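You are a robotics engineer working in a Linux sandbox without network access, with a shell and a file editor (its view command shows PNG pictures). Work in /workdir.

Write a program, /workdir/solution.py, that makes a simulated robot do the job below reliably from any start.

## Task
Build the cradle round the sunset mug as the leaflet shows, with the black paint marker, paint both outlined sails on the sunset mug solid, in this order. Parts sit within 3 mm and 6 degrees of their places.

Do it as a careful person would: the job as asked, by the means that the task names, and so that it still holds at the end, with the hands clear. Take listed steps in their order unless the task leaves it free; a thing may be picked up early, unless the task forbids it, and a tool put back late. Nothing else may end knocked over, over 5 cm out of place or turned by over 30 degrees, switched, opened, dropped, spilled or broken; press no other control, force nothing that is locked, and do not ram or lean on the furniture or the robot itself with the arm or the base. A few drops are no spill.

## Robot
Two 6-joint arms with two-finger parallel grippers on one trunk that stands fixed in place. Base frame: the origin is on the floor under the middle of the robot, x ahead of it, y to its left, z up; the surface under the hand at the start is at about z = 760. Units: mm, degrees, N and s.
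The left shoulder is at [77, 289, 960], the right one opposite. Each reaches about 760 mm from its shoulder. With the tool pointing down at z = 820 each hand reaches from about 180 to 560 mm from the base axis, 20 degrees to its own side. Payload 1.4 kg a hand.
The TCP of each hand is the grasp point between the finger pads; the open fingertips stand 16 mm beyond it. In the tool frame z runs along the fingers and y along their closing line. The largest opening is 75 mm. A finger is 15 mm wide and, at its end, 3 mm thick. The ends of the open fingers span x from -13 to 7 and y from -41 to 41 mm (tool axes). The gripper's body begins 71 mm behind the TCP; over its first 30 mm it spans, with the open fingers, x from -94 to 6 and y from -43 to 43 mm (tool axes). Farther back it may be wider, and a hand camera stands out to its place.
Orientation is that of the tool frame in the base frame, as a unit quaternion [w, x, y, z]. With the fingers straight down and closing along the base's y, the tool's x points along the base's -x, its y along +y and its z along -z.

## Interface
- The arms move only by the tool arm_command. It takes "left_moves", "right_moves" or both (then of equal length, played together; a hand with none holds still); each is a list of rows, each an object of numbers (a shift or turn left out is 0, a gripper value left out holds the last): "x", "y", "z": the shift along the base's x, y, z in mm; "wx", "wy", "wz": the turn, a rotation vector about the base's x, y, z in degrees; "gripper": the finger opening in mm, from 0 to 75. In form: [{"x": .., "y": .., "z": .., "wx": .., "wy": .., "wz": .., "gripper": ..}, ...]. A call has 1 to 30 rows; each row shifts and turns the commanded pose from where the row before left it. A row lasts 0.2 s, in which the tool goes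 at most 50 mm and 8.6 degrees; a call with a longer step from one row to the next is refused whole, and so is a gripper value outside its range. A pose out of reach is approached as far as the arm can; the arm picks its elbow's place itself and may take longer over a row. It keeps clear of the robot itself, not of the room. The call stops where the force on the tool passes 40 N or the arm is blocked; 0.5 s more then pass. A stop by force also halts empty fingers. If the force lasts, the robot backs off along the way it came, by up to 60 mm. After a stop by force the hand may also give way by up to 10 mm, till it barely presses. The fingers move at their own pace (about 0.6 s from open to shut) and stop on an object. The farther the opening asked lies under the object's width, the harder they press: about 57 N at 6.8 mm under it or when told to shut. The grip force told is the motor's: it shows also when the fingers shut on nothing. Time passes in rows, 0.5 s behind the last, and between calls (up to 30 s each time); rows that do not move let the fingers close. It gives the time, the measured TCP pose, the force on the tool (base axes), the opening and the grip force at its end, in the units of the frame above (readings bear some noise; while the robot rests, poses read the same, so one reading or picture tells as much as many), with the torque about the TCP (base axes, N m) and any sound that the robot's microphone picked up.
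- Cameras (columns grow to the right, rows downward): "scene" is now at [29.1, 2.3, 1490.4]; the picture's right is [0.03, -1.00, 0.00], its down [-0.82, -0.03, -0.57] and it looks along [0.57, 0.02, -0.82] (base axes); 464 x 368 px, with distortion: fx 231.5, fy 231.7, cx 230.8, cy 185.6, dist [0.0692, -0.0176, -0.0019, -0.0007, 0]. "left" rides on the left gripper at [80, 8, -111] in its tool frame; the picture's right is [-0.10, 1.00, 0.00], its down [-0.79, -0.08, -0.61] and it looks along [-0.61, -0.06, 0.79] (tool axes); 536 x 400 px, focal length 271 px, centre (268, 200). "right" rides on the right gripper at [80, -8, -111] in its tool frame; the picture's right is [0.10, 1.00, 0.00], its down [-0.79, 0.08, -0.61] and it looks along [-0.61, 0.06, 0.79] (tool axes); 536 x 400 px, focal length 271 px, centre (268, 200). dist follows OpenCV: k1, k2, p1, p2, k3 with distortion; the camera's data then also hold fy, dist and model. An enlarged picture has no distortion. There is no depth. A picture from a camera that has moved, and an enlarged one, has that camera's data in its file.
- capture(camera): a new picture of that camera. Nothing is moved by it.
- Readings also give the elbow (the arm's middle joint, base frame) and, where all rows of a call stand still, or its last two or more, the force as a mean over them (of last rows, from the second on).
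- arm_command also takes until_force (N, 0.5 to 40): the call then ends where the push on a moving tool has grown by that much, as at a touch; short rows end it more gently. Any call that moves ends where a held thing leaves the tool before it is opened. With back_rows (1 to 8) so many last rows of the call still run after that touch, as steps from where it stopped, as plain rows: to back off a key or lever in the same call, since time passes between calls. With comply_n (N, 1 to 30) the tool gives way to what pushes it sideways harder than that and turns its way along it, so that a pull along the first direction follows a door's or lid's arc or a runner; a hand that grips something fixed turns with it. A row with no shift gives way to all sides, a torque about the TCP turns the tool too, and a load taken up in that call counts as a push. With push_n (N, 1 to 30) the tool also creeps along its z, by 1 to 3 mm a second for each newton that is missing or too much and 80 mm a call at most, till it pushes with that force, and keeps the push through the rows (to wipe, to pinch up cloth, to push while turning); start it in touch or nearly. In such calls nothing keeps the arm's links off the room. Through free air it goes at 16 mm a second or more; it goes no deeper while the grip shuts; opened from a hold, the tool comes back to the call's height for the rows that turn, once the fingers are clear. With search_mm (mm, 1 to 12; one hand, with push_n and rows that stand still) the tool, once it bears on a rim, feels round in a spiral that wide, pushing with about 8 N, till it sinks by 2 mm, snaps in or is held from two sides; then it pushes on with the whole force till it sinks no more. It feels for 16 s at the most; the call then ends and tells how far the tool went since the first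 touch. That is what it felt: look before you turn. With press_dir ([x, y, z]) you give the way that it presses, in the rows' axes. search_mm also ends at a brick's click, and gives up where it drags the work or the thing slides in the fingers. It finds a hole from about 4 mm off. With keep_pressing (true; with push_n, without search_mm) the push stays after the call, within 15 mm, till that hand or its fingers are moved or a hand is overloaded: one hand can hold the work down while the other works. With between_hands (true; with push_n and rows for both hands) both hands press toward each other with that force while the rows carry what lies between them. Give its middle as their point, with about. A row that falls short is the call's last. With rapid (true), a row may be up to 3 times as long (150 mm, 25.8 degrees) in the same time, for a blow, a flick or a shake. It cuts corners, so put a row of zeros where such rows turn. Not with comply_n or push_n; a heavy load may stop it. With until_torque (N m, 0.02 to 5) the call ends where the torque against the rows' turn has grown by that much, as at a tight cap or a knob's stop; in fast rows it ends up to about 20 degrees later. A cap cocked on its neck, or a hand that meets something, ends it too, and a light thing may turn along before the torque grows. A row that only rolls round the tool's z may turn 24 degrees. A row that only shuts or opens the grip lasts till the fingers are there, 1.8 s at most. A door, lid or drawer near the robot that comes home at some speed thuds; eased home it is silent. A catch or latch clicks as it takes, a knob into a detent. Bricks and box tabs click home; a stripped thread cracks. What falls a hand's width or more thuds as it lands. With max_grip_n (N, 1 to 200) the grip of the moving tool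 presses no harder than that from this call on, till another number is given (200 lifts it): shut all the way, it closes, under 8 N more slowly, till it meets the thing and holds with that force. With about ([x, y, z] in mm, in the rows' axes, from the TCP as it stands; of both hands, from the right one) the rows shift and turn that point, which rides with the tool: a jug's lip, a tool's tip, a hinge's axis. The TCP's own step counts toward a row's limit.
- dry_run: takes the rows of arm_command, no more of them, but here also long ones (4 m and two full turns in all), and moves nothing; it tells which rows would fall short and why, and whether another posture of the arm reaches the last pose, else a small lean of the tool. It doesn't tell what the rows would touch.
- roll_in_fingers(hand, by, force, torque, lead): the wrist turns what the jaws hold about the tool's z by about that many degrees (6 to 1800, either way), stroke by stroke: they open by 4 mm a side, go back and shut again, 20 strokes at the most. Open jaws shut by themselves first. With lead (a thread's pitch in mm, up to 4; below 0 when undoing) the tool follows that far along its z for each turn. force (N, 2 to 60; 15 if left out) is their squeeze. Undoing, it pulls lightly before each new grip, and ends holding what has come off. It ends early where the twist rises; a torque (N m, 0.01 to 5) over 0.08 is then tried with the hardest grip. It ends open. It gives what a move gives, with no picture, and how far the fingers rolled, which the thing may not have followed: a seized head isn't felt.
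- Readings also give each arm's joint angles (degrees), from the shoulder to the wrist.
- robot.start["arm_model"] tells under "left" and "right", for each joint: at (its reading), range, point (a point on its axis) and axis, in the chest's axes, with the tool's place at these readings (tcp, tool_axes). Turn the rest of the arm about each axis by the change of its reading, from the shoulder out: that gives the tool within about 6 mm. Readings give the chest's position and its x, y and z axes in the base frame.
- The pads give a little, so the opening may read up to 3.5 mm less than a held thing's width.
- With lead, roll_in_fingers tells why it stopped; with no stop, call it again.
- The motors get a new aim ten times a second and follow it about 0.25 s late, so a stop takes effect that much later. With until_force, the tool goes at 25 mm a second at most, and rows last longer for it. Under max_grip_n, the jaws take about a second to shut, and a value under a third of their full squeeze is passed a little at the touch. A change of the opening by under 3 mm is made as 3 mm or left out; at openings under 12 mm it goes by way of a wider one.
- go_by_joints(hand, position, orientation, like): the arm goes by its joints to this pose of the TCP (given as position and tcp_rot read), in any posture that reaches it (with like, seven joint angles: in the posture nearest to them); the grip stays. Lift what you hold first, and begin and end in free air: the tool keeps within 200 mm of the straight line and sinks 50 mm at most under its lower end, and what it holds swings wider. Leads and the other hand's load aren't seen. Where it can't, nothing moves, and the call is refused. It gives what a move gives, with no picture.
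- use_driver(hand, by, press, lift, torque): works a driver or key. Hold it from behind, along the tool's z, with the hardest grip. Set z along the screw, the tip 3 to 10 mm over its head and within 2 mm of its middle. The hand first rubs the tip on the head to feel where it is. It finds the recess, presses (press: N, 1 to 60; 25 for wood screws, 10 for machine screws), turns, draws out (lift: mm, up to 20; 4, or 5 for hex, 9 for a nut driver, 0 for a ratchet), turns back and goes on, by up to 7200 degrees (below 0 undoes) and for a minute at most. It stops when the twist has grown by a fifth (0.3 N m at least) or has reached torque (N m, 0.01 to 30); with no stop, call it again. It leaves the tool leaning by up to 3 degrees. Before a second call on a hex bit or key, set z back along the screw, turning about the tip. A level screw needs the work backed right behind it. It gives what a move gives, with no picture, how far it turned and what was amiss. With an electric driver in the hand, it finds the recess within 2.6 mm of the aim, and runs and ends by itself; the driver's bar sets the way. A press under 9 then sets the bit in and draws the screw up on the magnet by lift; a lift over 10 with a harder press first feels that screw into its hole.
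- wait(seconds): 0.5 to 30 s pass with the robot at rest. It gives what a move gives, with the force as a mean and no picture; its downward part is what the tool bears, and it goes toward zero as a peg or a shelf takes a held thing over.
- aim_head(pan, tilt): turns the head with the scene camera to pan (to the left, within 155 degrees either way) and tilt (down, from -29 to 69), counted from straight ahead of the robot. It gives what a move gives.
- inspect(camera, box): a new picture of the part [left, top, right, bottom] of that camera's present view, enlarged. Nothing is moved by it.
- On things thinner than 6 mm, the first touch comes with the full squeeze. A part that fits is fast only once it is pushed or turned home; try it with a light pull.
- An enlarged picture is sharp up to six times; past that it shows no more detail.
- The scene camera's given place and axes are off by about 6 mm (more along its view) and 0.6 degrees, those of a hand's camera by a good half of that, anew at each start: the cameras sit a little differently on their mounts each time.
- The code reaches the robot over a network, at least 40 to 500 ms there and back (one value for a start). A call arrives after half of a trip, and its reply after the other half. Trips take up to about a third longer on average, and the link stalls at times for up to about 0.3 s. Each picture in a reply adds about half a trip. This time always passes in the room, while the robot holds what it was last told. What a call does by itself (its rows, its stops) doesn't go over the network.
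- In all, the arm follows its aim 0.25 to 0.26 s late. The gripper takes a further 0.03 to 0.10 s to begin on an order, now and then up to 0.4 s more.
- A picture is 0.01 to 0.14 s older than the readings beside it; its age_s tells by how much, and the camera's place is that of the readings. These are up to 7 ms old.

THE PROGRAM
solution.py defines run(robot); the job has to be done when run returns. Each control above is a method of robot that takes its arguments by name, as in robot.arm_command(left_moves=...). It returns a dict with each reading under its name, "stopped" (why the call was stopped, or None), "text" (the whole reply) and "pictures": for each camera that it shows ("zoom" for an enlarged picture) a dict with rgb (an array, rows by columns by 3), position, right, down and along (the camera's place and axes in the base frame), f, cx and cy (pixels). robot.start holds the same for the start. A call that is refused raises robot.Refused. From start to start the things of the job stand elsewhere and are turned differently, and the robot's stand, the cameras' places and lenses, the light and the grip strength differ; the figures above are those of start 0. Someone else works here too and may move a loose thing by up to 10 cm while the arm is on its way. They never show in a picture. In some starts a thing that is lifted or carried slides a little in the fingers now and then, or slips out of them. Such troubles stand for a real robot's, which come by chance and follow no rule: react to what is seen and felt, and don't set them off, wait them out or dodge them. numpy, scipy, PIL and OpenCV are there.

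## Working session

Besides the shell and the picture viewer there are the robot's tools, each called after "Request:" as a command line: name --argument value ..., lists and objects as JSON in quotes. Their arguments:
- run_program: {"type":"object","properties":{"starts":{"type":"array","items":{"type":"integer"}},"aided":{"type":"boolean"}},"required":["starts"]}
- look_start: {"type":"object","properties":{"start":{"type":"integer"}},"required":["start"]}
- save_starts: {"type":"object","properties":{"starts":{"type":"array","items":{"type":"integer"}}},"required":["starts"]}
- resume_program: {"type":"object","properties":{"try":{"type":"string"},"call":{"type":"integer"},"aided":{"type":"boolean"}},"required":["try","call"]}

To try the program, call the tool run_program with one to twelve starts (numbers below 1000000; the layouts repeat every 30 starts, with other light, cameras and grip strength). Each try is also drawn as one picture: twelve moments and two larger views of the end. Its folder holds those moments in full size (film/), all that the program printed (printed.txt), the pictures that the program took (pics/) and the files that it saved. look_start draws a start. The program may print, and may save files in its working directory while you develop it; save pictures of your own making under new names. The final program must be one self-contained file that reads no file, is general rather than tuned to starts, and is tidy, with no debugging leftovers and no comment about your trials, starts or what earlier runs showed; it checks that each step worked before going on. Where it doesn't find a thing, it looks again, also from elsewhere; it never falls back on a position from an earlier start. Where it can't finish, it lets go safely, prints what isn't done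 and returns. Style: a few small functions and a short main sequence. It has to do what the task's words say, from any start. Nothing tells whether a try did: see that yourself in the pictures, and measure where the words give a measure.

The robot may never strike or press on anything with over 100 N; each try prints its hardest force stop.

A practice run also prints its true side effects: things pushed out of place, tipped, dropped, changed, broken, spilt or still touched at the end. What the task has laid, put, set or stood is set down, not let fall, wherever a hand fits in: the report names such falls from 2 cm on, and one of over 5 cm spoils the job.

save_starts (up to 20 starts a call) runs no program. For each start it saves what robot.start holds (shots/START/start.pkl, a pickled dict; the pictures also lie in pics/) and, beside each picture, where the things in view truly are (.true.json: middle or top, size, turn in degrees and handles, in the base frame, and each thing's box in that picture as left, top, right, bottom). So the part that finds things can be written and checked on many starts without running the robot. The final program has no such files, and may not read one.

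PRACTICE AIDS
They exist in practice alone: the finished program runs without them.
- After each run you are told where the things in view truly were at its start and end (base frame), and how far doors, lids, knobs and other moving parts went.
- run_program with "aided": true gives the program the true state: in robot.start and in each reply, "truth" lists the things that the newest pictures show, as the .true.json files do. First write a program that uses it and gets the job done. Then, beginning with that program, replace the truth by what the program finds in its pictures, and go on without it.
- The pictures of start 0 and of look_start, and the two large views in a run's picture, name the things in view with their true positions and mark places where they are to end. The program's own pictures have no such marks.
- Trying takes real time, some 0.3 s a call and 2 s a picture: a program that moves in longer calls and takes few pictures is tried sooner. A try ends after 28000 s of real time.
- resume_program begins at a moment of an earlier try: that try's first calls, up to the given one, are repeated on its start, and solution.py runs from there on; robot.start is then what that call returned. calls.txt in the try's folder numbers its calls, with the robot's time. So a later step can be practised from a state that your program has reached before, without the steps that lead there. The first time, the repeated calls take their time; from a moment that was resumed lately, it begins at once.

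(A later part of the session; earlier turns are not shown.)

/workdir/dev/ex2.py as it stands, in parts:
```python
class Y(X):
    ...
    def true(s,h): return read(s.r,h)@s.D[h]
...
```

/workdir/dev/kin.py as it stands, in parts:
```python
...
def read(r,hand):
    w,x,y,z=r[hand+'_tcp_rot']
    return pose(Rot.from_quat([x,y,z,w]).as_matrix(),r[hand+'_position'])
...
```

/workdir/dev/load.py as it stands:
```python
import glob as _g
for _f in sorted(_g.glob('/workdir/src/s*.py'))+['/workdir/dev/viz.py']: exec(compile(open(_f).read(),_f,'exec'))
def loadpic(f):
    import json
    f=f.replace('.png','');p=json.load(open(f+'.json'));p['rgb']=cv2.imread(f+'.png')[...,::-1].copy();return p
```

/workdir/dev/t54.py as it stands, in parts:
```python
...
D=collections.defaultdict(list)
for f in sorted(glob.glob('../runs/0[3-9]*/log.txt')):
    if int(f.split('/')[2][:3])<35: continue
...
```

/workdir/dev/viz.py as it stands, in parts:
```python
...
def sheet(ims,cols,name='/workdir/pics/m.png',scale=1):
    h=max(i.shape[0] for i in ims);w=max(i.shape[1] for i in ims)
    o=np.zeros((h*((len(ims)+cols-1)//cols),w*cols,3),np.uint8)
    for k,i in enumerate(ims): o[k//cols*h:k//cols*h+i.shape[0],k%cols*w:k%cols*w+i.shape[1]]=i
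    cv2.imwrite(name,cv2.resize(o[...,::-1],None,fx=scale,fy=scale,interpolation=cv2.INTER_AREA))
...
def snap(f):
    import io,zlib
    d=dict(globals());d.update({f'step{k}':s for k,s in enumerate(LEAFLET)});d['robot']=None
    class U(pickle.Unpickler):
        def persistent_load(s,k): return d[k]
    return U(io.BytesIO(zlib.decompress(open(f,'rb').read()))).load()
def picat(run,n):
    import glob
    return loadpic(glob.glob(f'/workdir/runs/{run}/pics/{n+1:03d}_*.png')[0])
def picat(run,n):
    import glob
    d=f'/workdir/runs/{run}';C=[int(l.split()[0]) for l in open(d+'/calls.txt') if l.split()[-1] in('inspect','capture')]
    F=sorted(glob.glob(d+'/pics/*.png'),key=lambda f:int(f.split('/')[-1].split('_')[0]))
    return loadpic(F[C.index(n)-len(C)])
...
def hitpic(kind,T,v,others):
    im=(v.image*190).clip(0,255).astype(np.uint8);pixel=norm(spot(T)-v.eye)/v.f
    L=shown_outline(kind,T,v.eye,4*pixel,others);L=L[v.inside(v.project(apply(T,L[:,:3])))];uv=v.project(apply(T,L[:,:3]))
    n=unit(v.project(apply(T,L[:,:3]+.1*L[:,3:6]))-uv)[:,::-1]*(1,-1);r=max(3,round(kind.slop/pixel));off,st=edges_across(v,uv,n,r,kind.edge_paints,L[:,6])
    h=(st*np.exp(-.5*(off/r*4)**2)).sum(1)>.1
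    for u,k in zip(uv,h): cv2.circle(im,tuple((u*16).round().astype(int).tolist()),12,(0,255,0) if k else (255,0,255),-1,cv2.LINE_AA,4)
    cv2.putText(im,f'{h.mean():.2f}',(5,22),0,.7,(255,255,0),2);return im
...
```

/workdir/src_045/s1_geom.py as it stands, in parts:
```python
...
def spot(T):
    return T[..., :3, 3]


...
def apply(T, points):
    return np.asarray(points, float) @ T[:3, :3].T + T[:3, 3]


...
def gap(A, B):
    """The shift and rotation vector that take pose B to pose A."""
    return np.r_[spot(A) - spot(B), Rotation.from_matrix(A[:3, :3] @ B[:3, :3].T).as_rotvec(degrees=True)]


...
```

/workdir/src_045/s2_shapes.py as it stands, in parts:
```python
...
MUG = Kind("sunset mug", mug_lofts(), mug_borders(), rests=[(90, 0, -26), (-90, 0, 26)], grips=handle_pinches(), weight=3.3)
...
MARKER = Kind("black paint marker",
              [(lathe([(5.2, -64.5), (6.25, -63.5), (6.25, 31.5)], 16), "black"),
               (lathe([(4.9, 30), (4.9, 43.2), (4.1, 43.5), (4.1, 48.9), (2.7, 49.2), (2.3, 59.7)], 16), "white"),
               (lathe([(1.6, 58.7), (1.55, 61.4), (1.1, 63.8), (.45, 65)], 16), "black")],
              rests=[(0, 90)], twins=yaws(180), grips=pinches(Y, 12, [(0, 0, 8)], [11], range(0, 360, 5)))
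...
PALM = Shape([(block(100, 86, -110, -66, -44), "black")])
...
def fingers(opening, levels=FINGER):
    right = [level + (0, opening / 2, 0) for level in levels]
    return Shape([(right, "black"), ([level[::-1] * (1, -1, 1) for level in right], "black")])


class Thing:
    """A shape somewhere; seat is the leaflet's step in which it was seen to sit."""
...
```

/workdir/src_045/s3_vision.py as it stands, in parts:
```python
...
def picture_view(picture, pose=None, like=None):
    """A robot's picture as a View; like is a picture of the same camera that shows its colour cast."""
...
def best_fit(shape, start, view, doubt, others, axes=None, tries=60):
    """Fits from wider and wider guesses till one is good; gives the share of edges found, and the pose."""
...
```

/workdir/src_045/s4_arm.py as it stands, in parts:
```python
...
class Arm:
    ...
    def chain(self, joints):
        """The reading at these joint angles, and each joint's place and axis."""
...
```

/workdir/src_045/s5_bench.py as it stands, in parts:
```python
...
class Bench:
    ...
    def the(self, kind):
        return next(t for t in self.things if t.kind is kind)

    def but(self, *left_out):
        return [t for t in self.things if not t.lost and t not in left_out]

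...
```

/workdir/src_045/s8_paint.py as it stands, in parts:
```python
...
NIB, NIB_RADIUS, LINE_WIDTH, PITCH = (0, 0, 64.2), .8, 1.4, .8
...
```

```bash
cd /workdir/runs; grep -H "PICK mug" 04[0-5]*/log.txt | sed -E 's/\/log.txt//; s/_start/\//' | cut -c1-190; grep -H SETBACK 04[3-5]*/log.txt | grep -v 045_start72| sed -E 's/\/log.txt//; s/_start/\//' | cut -c1-100 | grep -i mug; python3 - <<'E'
import json,glob
from collections import defaultdict
d=defaultdict(list)
for k in range(30):
    for f in glob.glob(f'/workdir/shots/{k}/pics/*scene*.true.json'):
        t=json.load(open(f));t=t if isinstance(t,list) else t.get('things',t)
        for x in t:
            if x['name']=='sunset mug': d[tuple(round(v) for v in x['middle'])].append(k)
print(dict(d))
E
```

```text
040/31:300 692s PICK mug right cost 15.73 w 9 gc 6.41 final True [637.8 -179.9 801.3] tilt 36.90 at [76. 8. -6.] q [22. 68. 50. 30. -16. 8.] put [406.2 -304.9 840. ]
040/39:254 574s PICK mug right cost 9.24 w 9 gc 2.62 final True [584.3 -130.3 801.1] tilt 29.29 at [76. 9. -5.] q [28. 64. 54. 34. -16. 22.] put [378.8 -286.1 844. ]
040/43:270 588s PICK mug right cost 8.79 w 9 gc 2.62 final True [586.4 -135.9 801.2] tilt 29.12 at [76. 9. -5.] q [27. 67. 49. 39. -14. 19.] put [394.7 -280.1 844. ]
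040/46:296 670s PICK mug right cost 21.76 w 9 gc 9.41 final False [640.3 -136.9 801.5] tilt 35.65 at [76. 8. -14.] q [24. 75. 37. 38. -10. 7.] put [330. 300. 800.9]
040/46:329 761s PICK mug left cost 8.96 w 9 gc 0.16 final False [338.1 301.7 802. ] tilt 16.13 at [76. 10. -3.] q [-22. 35. 115. 44. 8. 11.] put [310. 0. 800.9]
040/46:359 836s PICK mug right cost 3.48 w 9 gc 0.00 final True [310.6 -0.7 801.5] tilt 5.52 at [75. 10. 0.] q [44. 62. 57. 67. 6. -43.] put [395.7 -303.2 844. ]
043/34:307 634s PICK mug left cost 17.30 w 9 gc 8.41 final False [650. -88.6 801.2] tilt 37.40 at [78. 8. -6.] q [-29. 74. 39. 28. 7. -36.] put [310. 0. 800.9]
043/34:335 692s PICK mug right cost 2.98 w 9 gc 0.16 final True [304.5 -0.2 801.3] tilt 14.93 at [76. 10. -3.] q [63. 61. 63. 62. -11. -81.] put [390.2 -287.5 844. ]
043/53:274 566s PICK mug right cost 8.74 w 9 gc 2.62 final True [585.6 -141.7 801.4] tilt 29.60 at [76. 9. -5.] q [27. 69. 45. 42. -14. 20.] put [393.8 -302.1 844. ]
043/56:226 477s PICK mug right cost 5.92 w 9 gc 0.83 final True [582. -177.7 801.6] tilt 23.10 at [76. 9. -4.] q [22. 67. 47. 45. -12. 20.] put [394.5 -304.4 844. ]
043/59:270 566s PICK mug left cost 12.08 w 9 gc 4.62 final False [606.9 -91.2 801.3] tilt 30.63 at [77. 9. -5.] q [-31. 67. 51. 29. 6. -32.] put [290. 0. 800.9]
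043/59:299 627s PICK mug right cost 2.45 w 9 gc 0.01 final True [288.6 3.8 801.3] tilt 7.61 at [75. 10. -1.] q [65. 58. 66. 61. -6. -85.] put [394.3 -294. 844. ]
044/60:218 434s PICK mug right cost 6.21 w 9 gc 0.83 final True [585.1 -179.9 801.2] tilt 22.87 at [76. 9. -4.] q [21. 71. 40. 51. -10. 17.] put [385.1 -300.2 844. ]
044/64:295 613s PICK mug left cost 17.71 w 9 gc 8.41 final False [641.4 -85.8 801.5] tilt 37.96 at [78. 8. -6.] q [-29. 75. 36. 29. 8. -36.] put [310. 0. 800.9]
044/64:323 674s PICK mug right cost 2.95 w 9 gc 0.16 final True [307.9 0.7 801.2] tilt 14.21 at [76. 10. -3.] q [62. 60. 63. 62. -11. -83.] put [390.9 -290.2 844. ]
044/65:309 768s PICK mug left cost 46.15 w 9 gc 36.28 final False [682.5 -26.3 801. ] tilt 45.63 at [79. 8. -15.] q [-21. 74. 44. 17. 3. -41.] put [370. -60. 800.9]
044/65:337 841s PICK mug right cost 3.44 w 9 gc 0.16 final True [377.4 -59.5 801.1] tilt 15.59 at [75. 9. 3.] q [25. 62. 61. 63. 14. 87.] put [391.4 -296.9 844. ]
044/67:294 654s PICK mug left cost 17.09 w 9 gc 8.41 final False [646.4 -37.2 801. ] tilt 37.29 at [78. 8. -6.] q [-24. 70. 48. 26. 6. -29.] put [330. 0. 800.9]
044/67:323 722s PICK mug right cost 3.08 w 9 gc 0.16 final True [329.7 0.5 801.1] tilt 15.31 at [76. 10. -3.] q [60. 65. 55. 68. -15. -87.] put [386.6 -262.5 844. ]
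044/70:282 617s PICK mug left cost 10.48 w 9 gc 2.62 final False [598.6 -33.3 801.4] tilt 28.53 at [76. 9. -5.] q [-28. 68. 47. 38. 10. -25.] put [290. 0. 800.9]
044/70:311 676s PICK mug right cost 2.91 w 9 gc 0.01 final True [288. 3.4 801.5] tilt 8.61 at [75. 10. -1.] q [64. 55. 71. 57. -6. -85.] put [385.7 -294.9 844. ]
044/80:321 678s PICK mug right cost 14.55 w 9 gc 5.62 final True [652.8 -227. 801.5] tilt 28.48 at [75. 8. -13.] q [14. 72. 41. 43. -5. 3.] put [401.9 -309.3 840. ]
044/81:284 631s PICK mug right cost 8.93 w 9 gc 2.62 final True [595.3 -136.9 801.4] tilt 29.77 at [76. 9. -5.] q [28. 69. 45. 42. -18. 20.] put [394.7 -280.9 844. ]
044/86:213 446s PICK mug right cost 5.98 w 9 gc 0.83 final True [593.3 -175.9 801.7] tilt 22.67 at [76. 9. -4.] q [22. 67. 48. 45. -13. 20.] put [400. -303.5 844. ]
045/111:247 520s PICK mug right cost 8.80 w 9 gc 2.62 final True [589.8 -136.8 801.3] tilt 29.93 at [76. 9. -5.] q [28. 69. 45. 42. -17. 20.] put [393.1 -305.2 844. ]
045/116:228 494s PICK mug right cost 5.93 w 9 gc 0.83 final True [601.7 -178.5 801.9] tilt 23.21 at [76. 9. -4.] q [22. 67. 47. 45. -12. 20.] put [394.8 -304.1 844. ]
045/62:300 622s PICK mug left cost 17.87 w 9 gc 8.41 final False [644.1 -90.2 801. ] tilt 37.96 at [78. 8. -6.] q [-29. 76. 35. 30. 9. -35.] put [310. 0. 800.9]
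045/62:329 684s PICK mug right cost 2.98 w 9 gc 0.16 final True [314.7 -0.9 801.3] tilt 14.86 at [76. 10. -3.] q [63. 62. 59. 64. -14. -83.] put [401.6 -297.7 840. ]
045/66:226 544s PICK mug right cost 8.67 w 9 gc 2.62 final True [587.6 -180.3 801.6] tilt 29.43 at [76. 9. -5.] q [21. 62. 59. 35. -12. 17.] put [396.7 -300.2 844. ]
045/68:274 643s PICK mug right cost 8.84 w 9 gc 2.62 final True [604.7 -143.2 801.9] tilt 30.07 at [76. 9. -5.] q [26. 69. 45. 42. -14. 21.] put [386.3 -313. 844. ]
045/71:255 546s PICK mug right cost 8.87 w 9 gc 2.62 final True [606.4 -132.2 801.9] tilt 29.10 at [76. 9. -5.] q [28. 69. 44. 43. -17. 19.] put [389.8 -305.6 844. ]
045/74:288 660s PICK mug left cost 10.46 w 9 gc 2.62 final False [583.6 -42.6 801.1] tilt 28.50 at [76. 9. -5.] q [-28. 66. 51. 36. 10. -30.] put [330. -100. 800.9]
045/74:316 721s PICK mug right cost 2.91 w 9 gc 0.16 final True [334. -100.1 801.1] tilt 14.76 at [76. 10. -3.] q [46. 54. 76. 57. -10. -69.] put [392.8 -297. 840. ]
044/86:386 820s SETBACK the sunset mug is not where it was
044/86:395 828s SETBACK no sunset mug in sight
044/86:402 828s SETBACK no sunset mug in sight
044/86:409 828s SETBACK no sunset mug in sight
044/86:416 828s SETBACK no sunset mug in sight
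044/86:423 828s SETBACK no sunset mug in sight
044/86:430 828s SETBACK no sunset mug in sight
044/86:437 828s SETBACK no sunset mug in sight
044/86:444 828s SETBACK no sunset mug in sight
044/86:451 828s SETBACK no sunset mug in sight
044/86:458 828s SETBACK no sunset mug in sightTraceback (most recent call last):
  File "<stdin>", line 8, in <module>
KeyError: 'middle'
```

```bash
cd /workdir/dev; cat t43.py; cat t60.py; python t43.py 3 45/74:1000:1149 45/74:1150:1230 45/74:1231:1475 45/74:1476:1536 45/66:830:937 45/66:965:1121
```

```text
from load import *
import pickle,glob,sys
ims=[]
for a in sys.argv[2:]:
    r,c0,c1=a.split(':'); r='%03d_start%s'%(int(r.split('/')[0]),r.split('/')[1]); c0,c1=int(c0),int(c1)
    rec=pickle.load(open(f'../runs/{r}/rec.pkl','rb'))
    im=cv2.imread(f'../runs/{r}/v{c1:04d}_chart.jpg'); last=None
    for r in rec:
        if not c0<r['call']<c1: continue
        n=r['nib']; p=(np.array([n[2],41*np.arctan2(n[0],n[1])])-CHART)*20
        p=tuple(p.astype(int).tolist())
        if r['down']:
            cv2.circle(im,p,2 if last else 5,(255,255,255),-1)
            if last: cv2.line(im,last,p,(255,255,255),1)
            last=p
        else: last=None; cv2.circle(im,p,2,(0,0,255),-1)
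    ims.append(im)
n=int(sys.argv[1]); ims+=[0*ims[0]]*(-len(ims)%n)
cv2.imwrite('../pics/m.png',np.vstack([np.hstack(ims[k:k+n]) for k in range(0,len(ims),n)]))
exec(open('load.py').read())
import sys,glob
for d in sorted(glob.glob('../runs/04[34]_*/rec.pkl')):
    rec=pickle.load(open(d,'rb'));R=[]
    for a,b in zip(rec,rec[1:]):
        dq=b['command']-a['command']
        if a['down'] and b['down'] and abs(dq[4])<.02 and abs(dq[0])>.02:
            pa,pb=(apply(a['seen'],r['nib'])[:2]-(60,-300) for r in (a,b))
            R.append((330*(np.arctan2(*pb[::-1])-np.arctan2(*pa[::-1])),norm(pb)-norm(pa),b['depth']-a['depth']))
    R=np.array(R);R=R[abs(R[:,0])>1.5];A=np.c_[R[:,0],np.sign(R[:,0]),np.ones(len(R))]
    print(d[8:19],len(R),np.linalg.lstsq(A,R[:,1:],rcond=None)[0].T.round(3).tolist(),'rms',(R[:,1]-A@np.linalg.lstsq(A,R[:,1],rcond=None)[0]).std().round(2))
def show(run,c0,c1):
    for r in pickle.load(open(f'../runs/{run}/rec.pkl','rb')):
        if c0<=r['call']<=c1: n=r['nib'];print(r['call'],'D' if r['down'] else '-',np.array([n[2],41*np.arctan2(n[0],n[1])]).round(1),r['command'][[0,3,4]].round(2),(r['command']-r['q'])[[0,3,4]].round(1),'d%.1f'%r['depth'],'drop%.1f'%r['drop'])
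show('044_start60',526,545);show('044_start70',1157,1177)
```

View /workdir/pics/m.png

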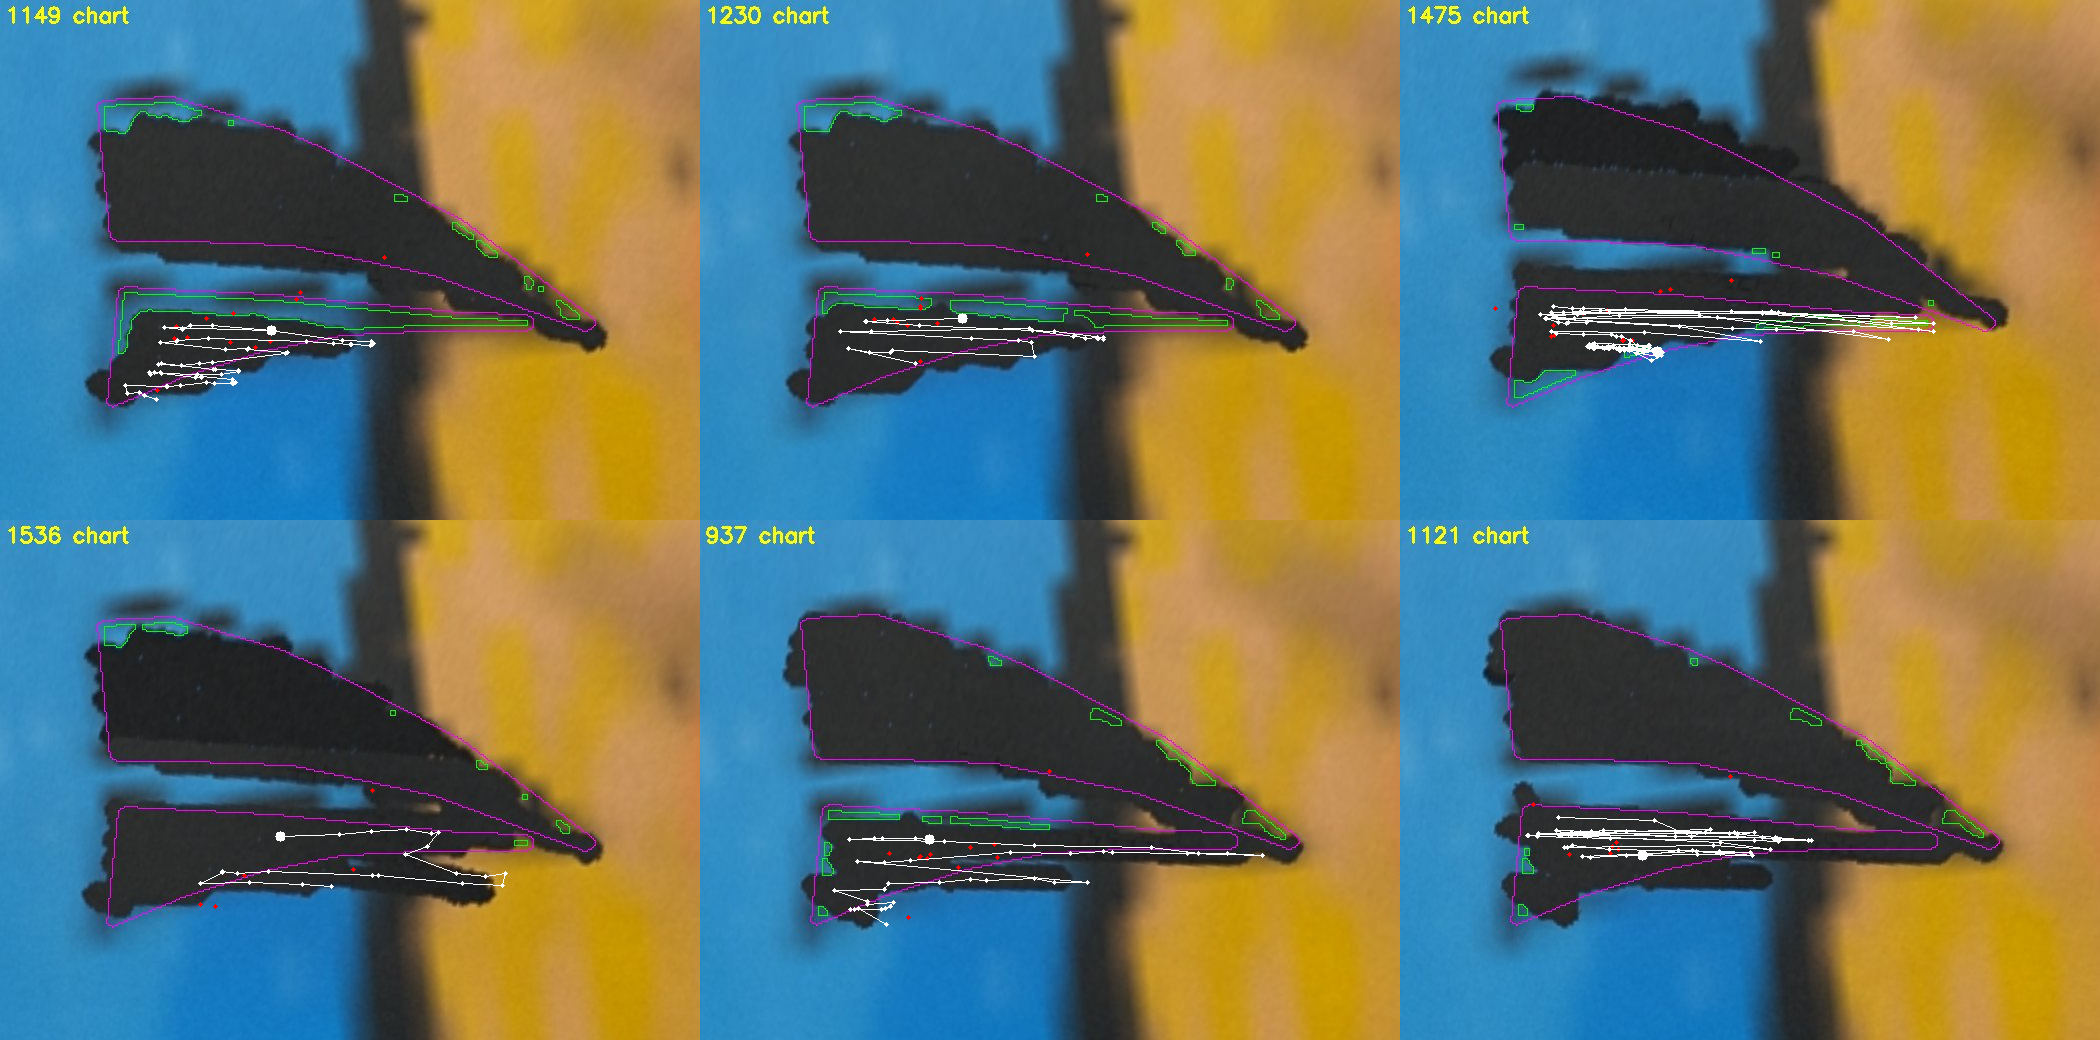

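```bash
cd /workdir/dev; cat ../src/s3_vision.py | sed -n 1,209p
```

```text
# ---------------------------------------------------------------- pictures

# Each paint's range of hue, of saturation and of brightness, all from the logarithms of the colours.
PAINTS = {"pale": ((52, 85), (.09, .29), (-1, 9)), "amber": ((51.5, 68), (.3, .75), (-9, 9)),
          "brown": ((28, 51.5), (.17, .68), (-9, -.15)), "dusky": ((-15, 75), (.06, .68), (-9, -.55)),
          "red": ((-5, 28), (.55, 9), (-9, 9)), "pink": ((-15, 28), (.13, .55), (-9, 9)),
          "sunset": ((28, 88), (.55, 9), (-9, 9)), "blue": ((180, 230), (.25, 9), (-9, 9)),
          "black": ((-999, 999), (-9, .22), (-9, -.65)), "white": ((-999, 999), (-9, .1), (-.65, 9))}
FADED = {"brown": ("pink", "dusky"), "red": ("pink",)}  # what paints may look like in glare or shade


def band(values, low, high, soft):
    return np.clip(np.minimum(values - low, high - values) / soft + .5, 0, 1)


def table_colour(rgb, limit=999):
    """The middle one of the light, greyish colours that stay under limit."""
    pixels = rgb.reshape(-1, 3)[::7].astype(np.float32) + 1
    pixels = pixels[pixels.max(1) < limit]
    grey = pixels[pixels.min(1) >= min(.8, (pixels.min(1) / (pixels.max(1) + 1)).max()) * pixels.max(1)]
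    return np.median(grey[grey[:, 1] >= .7 * np.percentile(grey[:, 1], 85)], 0)


class View:
    """A picture, scaled so that the table is about 1, with its pinhole camera."""

    def __init__(self, image, pose, f, centre):
        self.image, self.pose, self.f, self.centre = image.astype(np.float32), pose, f, np.array(centre)
        self.eye, self.masks = spot(pose), {}
        self.light = cv2.GaussianBlur(self.image ** 2.2, (0, 0), .7)
        r, g, b = cv2.split(np.log(cv2.GaussianBlur(self.image, (0, 0), .8) + .04))
        self.tones = (np.degrees(np.arctan2(g - b, r - g)) + 60) % 360 - 60, np.hypot(r - g, g - b), r

    def paint(self, *names):
        """How surely each pixel shows one of these paints."""
        if names not in self.masks:
            masks = [[band(t, *limits, soft) for t, limits, soft in zip(self.tones, PAINTS[n], (5, .06, .2))] for n in names]
            self.masks[names] = np.prod(masks, 1).sum(0).clip(0, 1).astype(np.float32)
        return self.masks[names]

    def faded(self, *names):
        return self.paint(*names, *(look for name in names for look in FADED.get(name, ())))

    def project(self, points):
        q = (points - self.eye) @ self.pose[:3, :3]
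        return q[..., :2] / np.maximum(q[..., 2:], 5) * self.f + self.centre

    def ray(self, uv):
        flat = (np.asarray(uv) - self.centre) / self.f
        return flat @ self.pose[:3, :2].T + self.pose[:3, 2]

    def on_level(self, uv, z):
        ray = self.ray(uv)
        return self.eye + ray * (z - self.eye[2]) / ray[..., 2:]

    def inside(self, uv, margin=3):
        return ((uv > margin) & (uv < np.array(self.image.shape[1::-1]) - 1 - margin)).all(-1)

    def toward(self, point, pixel, size):
        """This picture as a small camera at the same place would see it, aimed at point."""
        ahead = unit(point - self.eye)
        pose = frame(unit(np.cross(ahead, self.pose[:3, 0])), ahead, self.eye)
        f, centre = norm(point - self.eye) / pixel, (size - 1) / 2
        rays = (np.dstack(np.meshgrid(range(size), range(size))) - centre) / f @ pose[:3, :2].T + ahead
        smooth = cv2.GaussianBlur(self.image, (0, 0), .3 * self.f / f + .1)
        return View(sample(smooth, self.project(self.eye + 100 * rays)), pose, f, (centre, centre))

    def cover(self, things, paint=None, grow=1):
        """The pixels where the things show, or their parts of one paint."""
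        mask = np.zeros(self.image.shape[:2], np.uint8)
        for thing in things:
            for solid in thing.kind.solids:
                if paint is None or solid.paint in (paint, "any"):
                    fill(mask, self.project(apply(thing.pose, solid.corners)), 1)
        return cv2.dilate(mask, disc(grow))


def picture_view(picture, pose=None, like=None):
    """A robot's picture as a View; like is a picture of the same camera that shows its colour cast."""
    if pose is None:
        ahead = unit(np.array(picture["along"]))
        pose = frame(unit(np.cross(ahead, picture["right"])), ahead, picture["position"])
    white = table_colour((like or picture)["rgb"], 240)
    rgb = picture["rgb"] * (white[1] / white)
    return View(rgb / max(table_colour(rgb)[1], np.percentile(rgb[..., 0], 70)), pose, picture["f"], (picture["cx"], picture["cy"]))


def enlarge(robot, camera, lens, points, margin):
    """A new picture of the part of a camera's view that holds these points, given in its own frame."""
    size = np.array(lens["rgb"].shape[1::-1])
    low, high = ((points[:, :2] + m) / points[:, 2:].clip(20) * lens["f"] + (lens["cx"], lens["cy"]) for m in (-margin, margin))
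    low, high = low.min(0).clip(0, size - 40), high.max(0).clip(40, size)
    if (high - low > .9 * size[0]).any():
        return robot.capture(camera=camera)["pictures"][camera]
    return robot.inspect(camera=camera, box=np.r_[low, high].astype(int).tolist())["pictures"]["zoom"]


def sample(image, uv):
    uv = uv.astype(np.float32)
    return cv2.remap(image, uv[..., 0], uv[..., 1], cv2.INTER_LINEAR, borderMode=cv2.BORDER_REPLICATE)


def disc(radius):
    return cv2.getStructuringElement(cv2.MORPH_ELLIPSE, (2 * radius + 1, 2 * radius + 1))


def fill(mask, uv, value):
    cv2.fillConvexPoly(mask, cv2.convexHull((uv.clip(-9000, 9000) * 8).astype(np.int32)), value, shift=3)


def shown_outline(shape, T, eye, step, others):
    outline = shape.outline(apply(inv(T), eye), step)
    for other in others:
        back, margin = inv(other.pose), -1 if other.kind in (BASE, BOARD) else 1
        outline = outline[~other.kind.hides(apply(back, eye), apply(back @ T, outline[:, :3]), margin)]
    return outline


def edges_across(view, uv, normal, reach, paints, groups):
    """Offsets and strengths of the picture's edges along each normal that have the right paint behind them."""
    steps = np.arange(-reach - 3, reach + 4.)
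    line = uv[:, None] + normal[:, None] * steps[:, None]
    light = sum(sample(view.light, line + side * normal[:, None, ::-1] * (1, -1)) for side in (-1.5, 0, 1.5)) / 3
    slope = norm(light[:, 3:-1] - light[:, 1:-3], axis=2)
    a, b, c = slope[:, :-2], slope[:, 1:-1], slope[:, 2:]
    offset = steps[3:-3] + np.clip(.5 * (a - c) / np.minimum(a - 2 * b + c, -1e-6), -.5, .5)
    tone = light ** .3
    strength = np.clip(norm(tone[:, 4:-2] - tone[:, 2:-4], axis=2) * 12 - .25, 0, 1)
    paint = sum(sample(view.faded(*paints[int(k)]), line) * (groups == k)[:, None] for k in np.unique(groups))
    return offset, strength * ((b >= a) & (b > c)) * (paint[:, :-6] * (1 - .4 * paint[:, 6:]) + .05)


def likely_steps(T, doubt, axes):
    """The nudges of T, as columns, that shift and turn it by doubt along and about these axes."""
    R = axes[:3, :3]
    return np.block([[R, np.radians(np.cross(R.T, spot(T) - spot(axes)).T)], [0 * R, R]]) * doubt


def fit(shape, start, view, slack, doubt, others=(), axes=None, guess=np.zeros(6)):
    """Moves a shape onto the picture's edges from up to slack away, beginning guess times its doubt off.

    Returns the pose, and for each point of the outline whether an edge lies there."""
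    steps = likely_steps(start, doubt, shift(spot(start)) if axes is None else axes)
    T, prior = nudge(start, steps @ guess), inv(steps @ steps.T)
    pixel = norm(spot(T) - view.eye) / view.f
    for reach in (np.geomspace(slack, shape.slop, 4) / pixel).clip(3).round():
        outline = shown_outline(shape, T, view.eye, 4 * pixel, others)
        points, runs, groups = np.hsplit(outline[view.inside(view.project(apply(T, outline[:, :3])))], (3, 6))
        if len(points) < 12:
            return start, np.zeros(1, bool)
        uv = view.project(apply(T, points))
        normal = unit(view.project(apply(T, points + .1 * runs)) - uv)[:, ::-1] * (1, -1)
        offset, strength = edges_across(view, uv, normal, reach, shape.edge_paints, groups[:, 0])
        for spread in reach * np.array([.6, .45, .3, .25]):
            seen = apply(T, points)
            q = apply(inv(view.pose), seen)
            miss = offset - ((view.project(seen) - uv) * normal).sum(1)[:, None]
            vote = strength * np.exp(-.5 * (miss / spread) ** 2)
            votes = vote.sum(1)
            J = np.c_[normal, -(normal * q[:, :2]).sum(1) / q[:, 2]] * (view.f / q[:, 2:]) @ view.pose[:3, :3].T
            J = np.c_[J, np.radians(np.cross(seen - spot(T), J))]
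            JW = J.T * votes / (votes + .15) / spread ** 2 * min(1, 80 / len(points))
            T = nudge(T, np.linalg.solve(JW @ J + prior, JW @ ((vote * miss).sum(1) / (votes + 1e-9)) - prior @ gap(T, start)))
    return T, votes > .1


def best_fit(shape, start, view, doubt, others, axes=None, tries=60):
    """Fits from wider and wider guesses till one is good; gives the share of edges found, and the pose."""
    best = (0, start)
    for k, guess in enumerate(np.random.default_rng(0).normal(size=(tries, 6)) * np.linspace(0, 3, tries)[:, None] ** .5):
        pose, hits = fit(shape, start, view, 2 + max(doubt[:3]) * (1 + k % 3), doubt, others, axes, guess)
        best = max(best, (hits.mean() - .004 * norm(gap(pose, start)), pose), key=lambda b: b[0])
        if best[0] > .88 - k / 200:
            break
    return best


def match_paints(kind, turns, view, near, slack, others, detail=1):
    """For each turn of a kind: how well its paints fit the picture within slack of near, and on which ray."""
    pixel, size = kind.radius / 22 / detail, 58 * detail
    play = int(slack / pixel) + 1
    small = view.toward(near, pixel, size + 2 * play)
    masks = {p: (.4 * small.paint(p) + .6 * small.faded(p), small.cover(others, p).astype(np.float32)) for p in kind.paints}
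    own = np.dstack([mask * (1 - .5 * taken) for mask, taken in masks.values()])
    stray = sum(mask * (1 - taken) for p, (mask, taken) in masks.items() if p != "white")
    scores, rays = [], []
    for T in turns:
        T, labels = moved_to(T, near), np.zeros((size, size), np.uint8)
        placed = [(apply(T, s.corners), kind.paints.index(s.paint) + 1) for s in kind.solids]
        for corners, label in sorted(placed, key=lambda s: -norm(s[0].mean(0) - view.eye)):
            fill(labels, small.project(corners) - play, label)
        body = (labels > 0).astype(np.float32)
        layers = (labels[..., None] == 1 + np.arange(len(kind.paints))).astype(np.float32)
        around = cv2.matchTemplate(stray, cv2.dilate(body, disc(4 * detail)) - body, cv2.TM_CCORR)
        _, score, _, at = cv2.minMaxLoc(cv2.matchTemplate(own, layers, cv2.TM_CCORR) / (body.sum() + around))
        scores.append(score)
        rays.append(small.ray(small.centre + at - play))
    return np.array(scores), unit(np.array(rays))


def best_distinct(kind, turns, scores, count):
    """Indices of the best scoring turns of a kind, no two of them alike."""
    scores, chosen = scores.copy(), []
    while len(chosen) < count and scores.max() > 0:
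        chosen.append(scores.argmax())
        scores[np.einsum("aij,bij->ab", turns[:, :3, :3], (turns[chosen[-1]] @ kind.twins)[:, :3, :3]).max(1) > 2.8] = 0
    return chosen
```

```bash
cd /workdir/dev; cat > t61.py <<'E'
exec(open('load.py').read())
import sys,glob
def show(run,c0,c1):
    R=pickle.load(open(f'../runs/{run}/rec.pkl','rb'));off=np.zeros(3);m0=None
    arms,b,_,_=snap(sorted(glob.glob(f'../runs/{run}/snap*[0-9].pkl'))[-1]);arm=arms[1]
    for r in R:
        cam0=arm.chain(r['q']+arm.zero)[0]@arm.camera
        m=spot(cam0@inv(r['cam'])@r['seen'])
        if m0 is None: m0=m
        if c0<=r['call']<=c1: n=r['nib'];print(r['call'],'D' if r['down'] else '-',np.array([n[2],41*np.arctan2(n[0],n[1])]).round(1),r['command'][[0,3,4]].round(2),(r['command']-r['q']).round(1),'d%.1f'%r['depth'],'drop%.1f'%r['drop'],'mug',(m-m0).round(1),np.round(r['shares'],2),'nib',apply(r['held'],NIB).round(1))
for a in sys.argv[1:]:
    r,c0,c1=a.split(':');show('%03d_start%s'%(int(r.split('/')[0]),r.split('/')[1]),int(c0),int(c1))
E
python t61.py 45/74:1476:1536 45/66:850:900 | sed -E 's/ +/ /g'
```

```text
1476 - [-10.6 0.3] [12.7 5.32 3.36] [ 0.1 -0.2 -0.1 -0.1 -0.1 0. ] d-1.6 drop4.4 mug [ 0.7 -4.3 -0.7] [0.95 0.54] nib [48.1 -0.2 38.5]
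1479 - [-16. 4.2] [12.55 5.35 2.8 ] [-0.1 -0.2 0.1 -0.1 0.2 -0.2] d-1.6 drop4.8 mug [ 0.2 -3.2 -0.9] [0.98 0.53] nib [48.1 -0.2 38.5]
1481 - [-15.2 4.3] [12.56 8.79 2.8 ] [ 0. -0.2 0.1 0.7 0.1 -0.1] d-1.6 drop2.2 mug [ 0.3 -4.1 -0.1] [0.95 0.63] nib [48. -0.2 38.6]
1483 - [-13.8 2.8] [12.56 8.82 3.45] [-0. -0.3 0.2 0.6 0.4 -0.2] d-1.6 drop1.8 mug [ 0. -3.6 0.1] [0.95 0.64] nib [47.9 -0.1 38.8]
1485 D [-12. 0.8] [12.57 10.79 3.44] [-0.1 -0. 0.4 1.1 0.3 -0.1] d-0.4 drop-0.0 mug [-0.2 -3.8 -0.1] [0.91 0.6 ] nib [47.9 -0.2 38.7]
1487 D [-9. 0.7] [13.41 10.51 3.44] [ 0. -0.1 0.4 0.9 0.5 -0.1] d0.1 drop-0.0 mug [-0.2 -3. -0.5] [0.89 0.58] nib [48. -0.2 38.7]
1489 D [-7.4 0.6] [13.96 10.47 3.46] [ 0.4 -0. 0.3 0.8 0.3 0.1] d0.3 drop0.0 mug [-0.2 -2.8 -0.7] [0.9 0.62] nib [47.8 -0.2 38.7]
1491 D [-5.7 0.5] [14.26 10.47 3.45] [ 0.3 -0.1 0.4 0.8 0.4 -0.1] d0.7 drop-0.0 mug [-0.1 -2.4 -0.9] [0.94 0.61] nib [47.8 -0.2 38.7]
1493 D [-4.4 0.7] [14.35 10.51 3.47] [ 0.2 -0. 0.4 0.8 0.4 -0. ] d0.6 drop-0.0 mug [-0.1 -2.4 -0.8] [0.93 0.61] nib [47.9 -0.2 38.7]
1495 D [-4.1 0.6] [14.38 10.53 2.95] [0.1 0. 0.3 0.9 0.2 0. ] d0.8 drop0.0 mug [-0.1 -2.9 -0.6] [0.95 0.64] nib [47.9 -0.2 38.7]
1497 D [-4.6 1.3] [14.37 10.49 2.46] [ 0. -0.1 0.4 0.7 -0.1 0. ] d0.7 drop-0.0 mug [ 0.1 -3.4 -0.7] [0.89 0.63] nib [48. -0.1 38.6]
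1499 D [-5.7 1.7] [14.38 10.6 1.97] [ 0.1 -0. 0.4 0.7 -0.4 -0. ] d0.5 drop-0.0 mug [ 0.1 -3.5 -0.5] [0.91 0.63] nib [48. -0.2 38.6]
1501 D [-3.2 2.7] [15.25 10.68 1.98] [ 0.2 -0. 0.4 0.6 -0. 0. ] d0.2 drop-0.0 mug [-0. -3.5 -0.4] [0.92 0.65] nib [47.9 -0.2 38.6]
1503 D [-1.7 2.8] [15.67 10.89 1.98] [ 0.1 -0.1 0.4 0.7 0.3 -0.1] d0.4 drop-0.0 mug [-0.3 -3. -0.6] [0.93 0.64] nib [47.9 -0.2 38.6]
1505 D [-0.7 2.7] [15.81 11.03 1.98] [-0. -0. 0.4 0.8 0.5 -0.1] d0.9 drop0.0 mug [-0.4 -2.8 -0.8] [0.94 0.65] nib [47.9 -0.2 38.6]
1507 D [-0.9 3.3] [15.9 11.04 1.99] [ 0.1 -0.1 0.4 0.7 0.4 -0.1] d0.5 drop-0.0 mug [-0.4 -2.8 -0.9] [0.94 0.63] nib [48. -0.2 38.5]
1509 D [-2.9 3.2] [14.4 11.19 1.99] [-0.4 0. 0.3 1. 0. 0.3] d0.3 drop0.0 mug [ 0.1 -5.5 -0.7] [0.9 0.64] nib [48. -0.2 38.5]
1511 D [-7.1 2.8] [13.9 11.04 1.98] [-0.2 -0. 0.4 0.7 -0.1 0.3] d0.2 drop0.0 mug [-0.2 -5.1 -0.7] [0.9 0.64] nib [48. -0.2 38.6]
1513 D [-7.4 2.8] [13.9 11.18 1.63] [-0.1 -0. 0.4 0.9 -0.4 0.4] d-0.2 drop0.0 mug [-0.2 -5.5 -0.4] [0.89 0.66] nib [47.9 -0.2 38.6]
1515 D [-12.6 2.6] [12.95 11.1 1.64] [-0.4 -0. 0.2 1. 0. 0.3] d0.3 drop-0.0 mug [ 0. -5.4 -0.5] [0.92 0.65] nib [48. -0.2 38.5]
1517 D [-14.1 2.7] [12.85 10.9 1.64] [-0.2 -0. 0.3 0.6 0. 0.2] d0.2 drop0.0 mug [-0.3 -5.5 -0.4] [0.89 0.64] nib [48. -0.2 38.5]
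1519 D [-14.9 2.6] [12.75 11.1 1.64] [-0.1 0.1 0.3 0.7 -0.1 0.3] d0.1 drop0.0 mug [-0.4 -5.6 -0.1] [0.88 0.63] nib [48. -0.2 38.5]
1521 D [-14.9 2.6] [12.65 11.19 1.64] [-0.2 0.1 0.3 0.8 -0.1 0.3] d-0.0 drop-0.0 mug [-0.4 -5.6 -0.1] [0.9 0.62] nib [48. -0.2 38.6]
1523 D [-16. 3.2] [12.53 11.2 1.65] [-0.2 -0.1 0.4 0.8 -0.1 0.2] d-0.4 drop0.0 mug [-0.2 -5.5 -0.4] [0.91 0.64] nib [48. -0.2 38.5]
1525 D [-13.5 3.1] [13.96 11.2 1.64] [ 0.2 -0.1 0.2 1.1 0.3 0.1] d0.0 drop-0.0 mug [-0.1 -3.3 -0.4] [0.89 0.64] nib [48. -0.2 38.5]
1527 D [-10.9 3.2] [14.5 10.96 1.64] [ 0.3 -0. 0.4 0.6 0.2 0.2] d0.2 drop-0.0 mug [-0.2 -3.4 -0.5] [0.89 0.65] nib [48. -0.2 38.5]
1529 D [-9.4 3.3] [14.59 11.24 1.66] [ 0.1 -0. 0.4 0.8 0.3 0.1] d0.2 drop0.0 mug [-0.5 -3.3 -0.5] [0.88 0.66] nib [48. -0.2 38.6]
1532 - [-8.3 2.5] [14.28 6.73 1.65] [ 0. -0.2 0. -0.6 0. 0.2] d0.2 drop2.7 mug [ 0.1 -4.4 0.2] [0.95 0.67] nib [48.1 -0.2 38.4]
1535 - [-7.4 -1.5] [13.14 5.2 3.16] [-0.1 -0.1 -0.1 -0.3 0.1 -0.1] d0.2 drop4.2 mug [ 0.5 -4.5 -0.3] [0.97 0.63] nib [48.1 -0.2 38.3]
850 D [-14.5 1. ] [ 7.62 13.81 6.41] [-0.2 0.1 0. 1.6 0.2 -0. ] d0.6 drop0.0 mug [-0.8 -0.8 -0.9] [0.89 0.72] nib [48.9 0. 40.3]
852 D [-15.2 0.9] [ 7.28 13.37 6.42] [-0.2 0.2 -0. 1.2 -0.1 0. ] d0.6 drop0.0 mug [-0.9 -0.9 -0.7] [0.91 0.7 ] nib [49. 0. 40.2]
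854 D [-16.9 0.9] [ 7.06 13.38 6.43] [-0.1 0.2 -0.1 1.3 -0.2 0.1] d0.7 drop0.0 mug [-0.7 -0.9 -0.8] [0.93 0.7 ] nib [48.9 0. 40.1]
856 D [-17.3 0.9] [ 6.96 13.28 6.42] [-0.2 0.1 0.1 1. -0.1 0. ] d0.8 drop0.0 mug [-0.8 -1.1 -0.7] [0.93 0.7 ] nib [49.1 0. 40. ]
858 D [-18.5 1. ] [ 6.87 13.43 6.41] [-0.2 0.2 0. 1.2 -0. 0. ] d0.9 drop-0.0 mug [-0.9 -0.9 -0.8] [0.92 0.71] nib [49.1 0. 40. ]
860 D [-13.8 1.1] [ 8.57 13.38 6.42] [0.3 0.1 0.1 0.9 0.1 0.3] d0.7 drop-0.0 mug [-1. 1.2 -0.8] [0.91 0.72] nib [49. -0. 40.1]
862 D [-9.3 1.3] [ 9.59 13.68 6.42] [0.5 0.1 0.1 1.2 0.3 0.3] d0.3 drop-0.0 mug [-1. 1.1 -0.6] [0.92 0.74] nib [49.1 0. 40. ]
864 D [-3.4 1.4] [10.77 13.6 6.4 ] [ 0.7 0.2 -0. 1.2 0.3 0.5] d0.5 drop0.0 mug [-0.9 1.2 -1. ] [0.94 0.76] nib [49. 0.1 40. ]
866 D [-1.1 1.7] [11.19 13.54 6.43] [0.7 0.1 0. 1. 0.3 0.5] d0.2 drop-0.0 mug [-0.9 1.4 -1. ] [0.94 0.74] nib [49. 0. 40.1]
868 D [-1.1 1.7] [11.31 13.69 6.42] [0.8 0.1 0. 1.2 0.3 0.5] d0.3 drop0.0 mug [-0.9 1.4 -1. ] [0.94 0.75] nib [49.1 0.1 40. ]
870 D [0.4 1.7] [11.42 13.69 6.41] [0.6 0.2 0. 1.1 0.4 0.4] d0.4 drop-0.0 mug [-1. 1.3 -0.9] [0.93 0.74] nib [49.1 0. 40. ]
872 D [2.1 1.8] [11.52 13.73 6.41] [0.5 0.2 0. 1.1 0.3 0.5] d0.4 drop-0.0 mug [-1.1 1. -1. ] [0.92 0.74] nib [49.1 0. 40. ]
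874 D [-1.6 1.7] [ 9.59 13.79 6.41] [-0.3 0.1 0.1 1.2 0.1 0.4] d0.4 drop-0.0 mug [-1. -1. -1.] [0.94 0.74] nib [49.1 0. 39.9]
876 D [-5.4 1.6] [ 8.83 13.77 6.41] [-0.4 0.2 0.1 1.2 0. 0.5] d0.4 drop0.0 mug [-0.7 -1.1 -0.9] [0.91 0.74] nib [49. 0. 40.]
878 D [-5.8 1.6] [ 8.7 13.74 6.41] [-0.6 0.1 0.1 1.2 0.3 0.2] d0.6 drop-0.0 mug [-0.7 -1.1 -1. ] [0.92 0.73] nib [49. 0. 40.1]
880 D [-7.5 1.7] [ 8.58 13.73 6.42] [-0.4 0. 0.1 1.2 0.2 0.3] d0.2 drop-0.0 mug [-0.7 -1.1 -0.9] [0.91 0.73] nib [49. 0. 40.1]
882 D [-10.5 1.6] [ 8.57 13.7 5.79] [ 0.1 0.2 0. 1.2 -0.5 0.4] d0.5 drop-0.0 mug [-0.6 -1.2 -0.8] [0.92 0.72] nib [49.1 0. 40. ]
884 D [-15.5 2. ] [ 7.58 13.61 5.78] [-0.3 0.2 0. 1. -0.1 0.4] d0.6 drop-0.0 mug [-0.8 -1.4 -0.6] [0.91 0.7 ] nib [49. 0. 40.]
886 D [-16.8 2.1] [ 7.39 13.75 5.78] [-0.2 0.1 0. 1.2 -0.2 0.4] d0.3 drop-0.0 mug [-0.7 -1.3 -0.6] [0.93 0.7 ] nib [49. -0. 40.]
888 D [-18.1 2.1] [ 7.29 13.68 5.78] [-0.2 0.1 0.1 1.1 -0.1 0.4] d0.7 drop-0.0 mug [-0.5 -1.2 -0.8] [0.93 0.69] nib [49. -0. 40.]
890 D [-6.6 3.1] [10.63 13.71 5.77] [ 0.6 0.2 -0. 0.9 0.3 0.4] d0.4 drop0.0 mug [-0.6 1.4 -0.9] [0.92 0.74] nib [49. 0. 40.]
892 D [-8.3 3.1] [ 9.27 13.99 5.78] [-0.1 0.1 0. 1.2 0.1 0.5] d0.2 drop-0.0 mug [-0.6 -0.3 -1. ] [0.93 0.72] nib [49.1 0. 39.9]
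894 D [-9.3 2.9] [ 8.68 14. 5.78] [-0.5 0.2 0. 1.1 0.2 0.6] d0.6 drop-0.0 mug [-0.7 -1.3 -0.8] [0.92 0.71] nib [49.1 0. 39.9]
896 D [-11.7 3. ] [ 8.41 14.08 5.77] [-0.2 0.2 -0. 1.4 0. 0.5] d0.3 drop0.0 mug [-0.6 -1.2 -1.1] [0.92 0.71] nib [49.1 0. 39.9]
898 D [-12.5 3. ] [ 8.3 13.86 5.78] [ 0. 0.3 0. 1.1 -0.3 0.6] d0.4 drop-0.0 mug [-0.5 -1.2 -0.7] [0.91 0.71] nib [49.1 0. 39.9]
900 D [-14. 3.1] [ 8.31 13.96 5.18] [-0.1 0.2 -0. 1.2 -0.3 0.6] d0.6 drop-0.0 mug [-0.6 -1.4 -0.7] [0.92 0.71] nib [49.1 0. 39.9]
```

```bash
cd /workdir/dev; cat > t62.py <<'E'
exec(open('load.py').read())
import sys,glob
def penview(run,r):
    arms,b,_,_=snap(sorted(glob.glob(f'../runs/{run}/snap*[0-9].pkl'))[-1]);arm=arms[1]
    v=picture_view(picat(run,r['call']),r['cam'],arm.lens);tool=r['cam']@inv(arm.camera)
    return v,b.but(b.the(MUG),b.the(MARKER))+[Thing(fingers(10),tool),Thing(PALM,tool),Thing(MARKER,r['marker'])]
if __name__=='__main__':
  for d in sorted(glob.glob('../runs/04[45]_*/rec.pkl')):
    R=pickle.load(open(d,'rb'));s=np.array([r['shares'][1] for r in R]);print(d[8:20],np.percentile(s,[0,5,50,95]).round(2))
  run='045_start74';R=pickle.load(open(f'../runs/{run}/rec.pkl','rb'));ims=[]
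  for r in R:
    if r['call'] in (1471,1476,1532,1535):
        v,o=penview(run,r);ims.append(hitpic(MUG,r['seen'],v,o))
        s,T=best_fit(MUG,r['seen'],v,(2,2,2,2,2,2),o,tries=20);print(r['call'],r['shares'],s,gap(T,r['seen']));ims.append(hitpic(MUG,T,v,o))
  print([r['call'] for r in R if 1460<r['call']<1480])
  sheet(ims[:4],2)
E
python t62.py
```

```text
044_start60/ [0.64 0.68 0.73 0.77]
044_start64/ [0.67 0.69 0.72 0.76]
044_start65/ [0.66 0.69 0.74 0.77]
044_start67/ [0.64 0.69 0.73 0.76]
044_start70/ [0.63 0.67 0.71 0.74]
044_start80/ [0.62 0.68 0.73 0.76]
045_start111 [0.6  0.67 0.71 0.74]
045_start116 [0.66 0.69 0.74 0.77]
045_start62/ [0.59 0.65 0.69 0.74]
045_start66/ [0.66 0.69 0.73 0.77]
045_start68/ [0.67 0.69 0.72 0.77]
045_start71/ [0.59 0.64 0.71 0.75]
045_start74/ [0.53 0.64 0.7  0.73]
1471 (np.float64(0.9462268915587412), np.float64(0.605264656797379)) 0.7352669629249639 [-0.13 -0.28 -0.09 -0.04  1.74 -0.33]
1476 (np.float64(0.9527080560335071), np.float64(0.5391267570268871)) 0.6995151257499687 [-0.19 -0.37 -0.07  0.35  1.92 -0.12]
1532 (np.float64(0.9460942167568429), np.float64(0.6701107240723386)) 0.7314607053536872 [-0.02  0.15 -0.37  0.31  0.81 -0.11]
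1535 (np.float64(0.9728385172139042), np.float64(0.6331445243315797)) 0.7191434327361936 [-0.04 -0.   -0.36  0.39  0.96 -0.19]
[1462, 1464, 1466, 1468, 1471, 1474, 1476, 1479]
```

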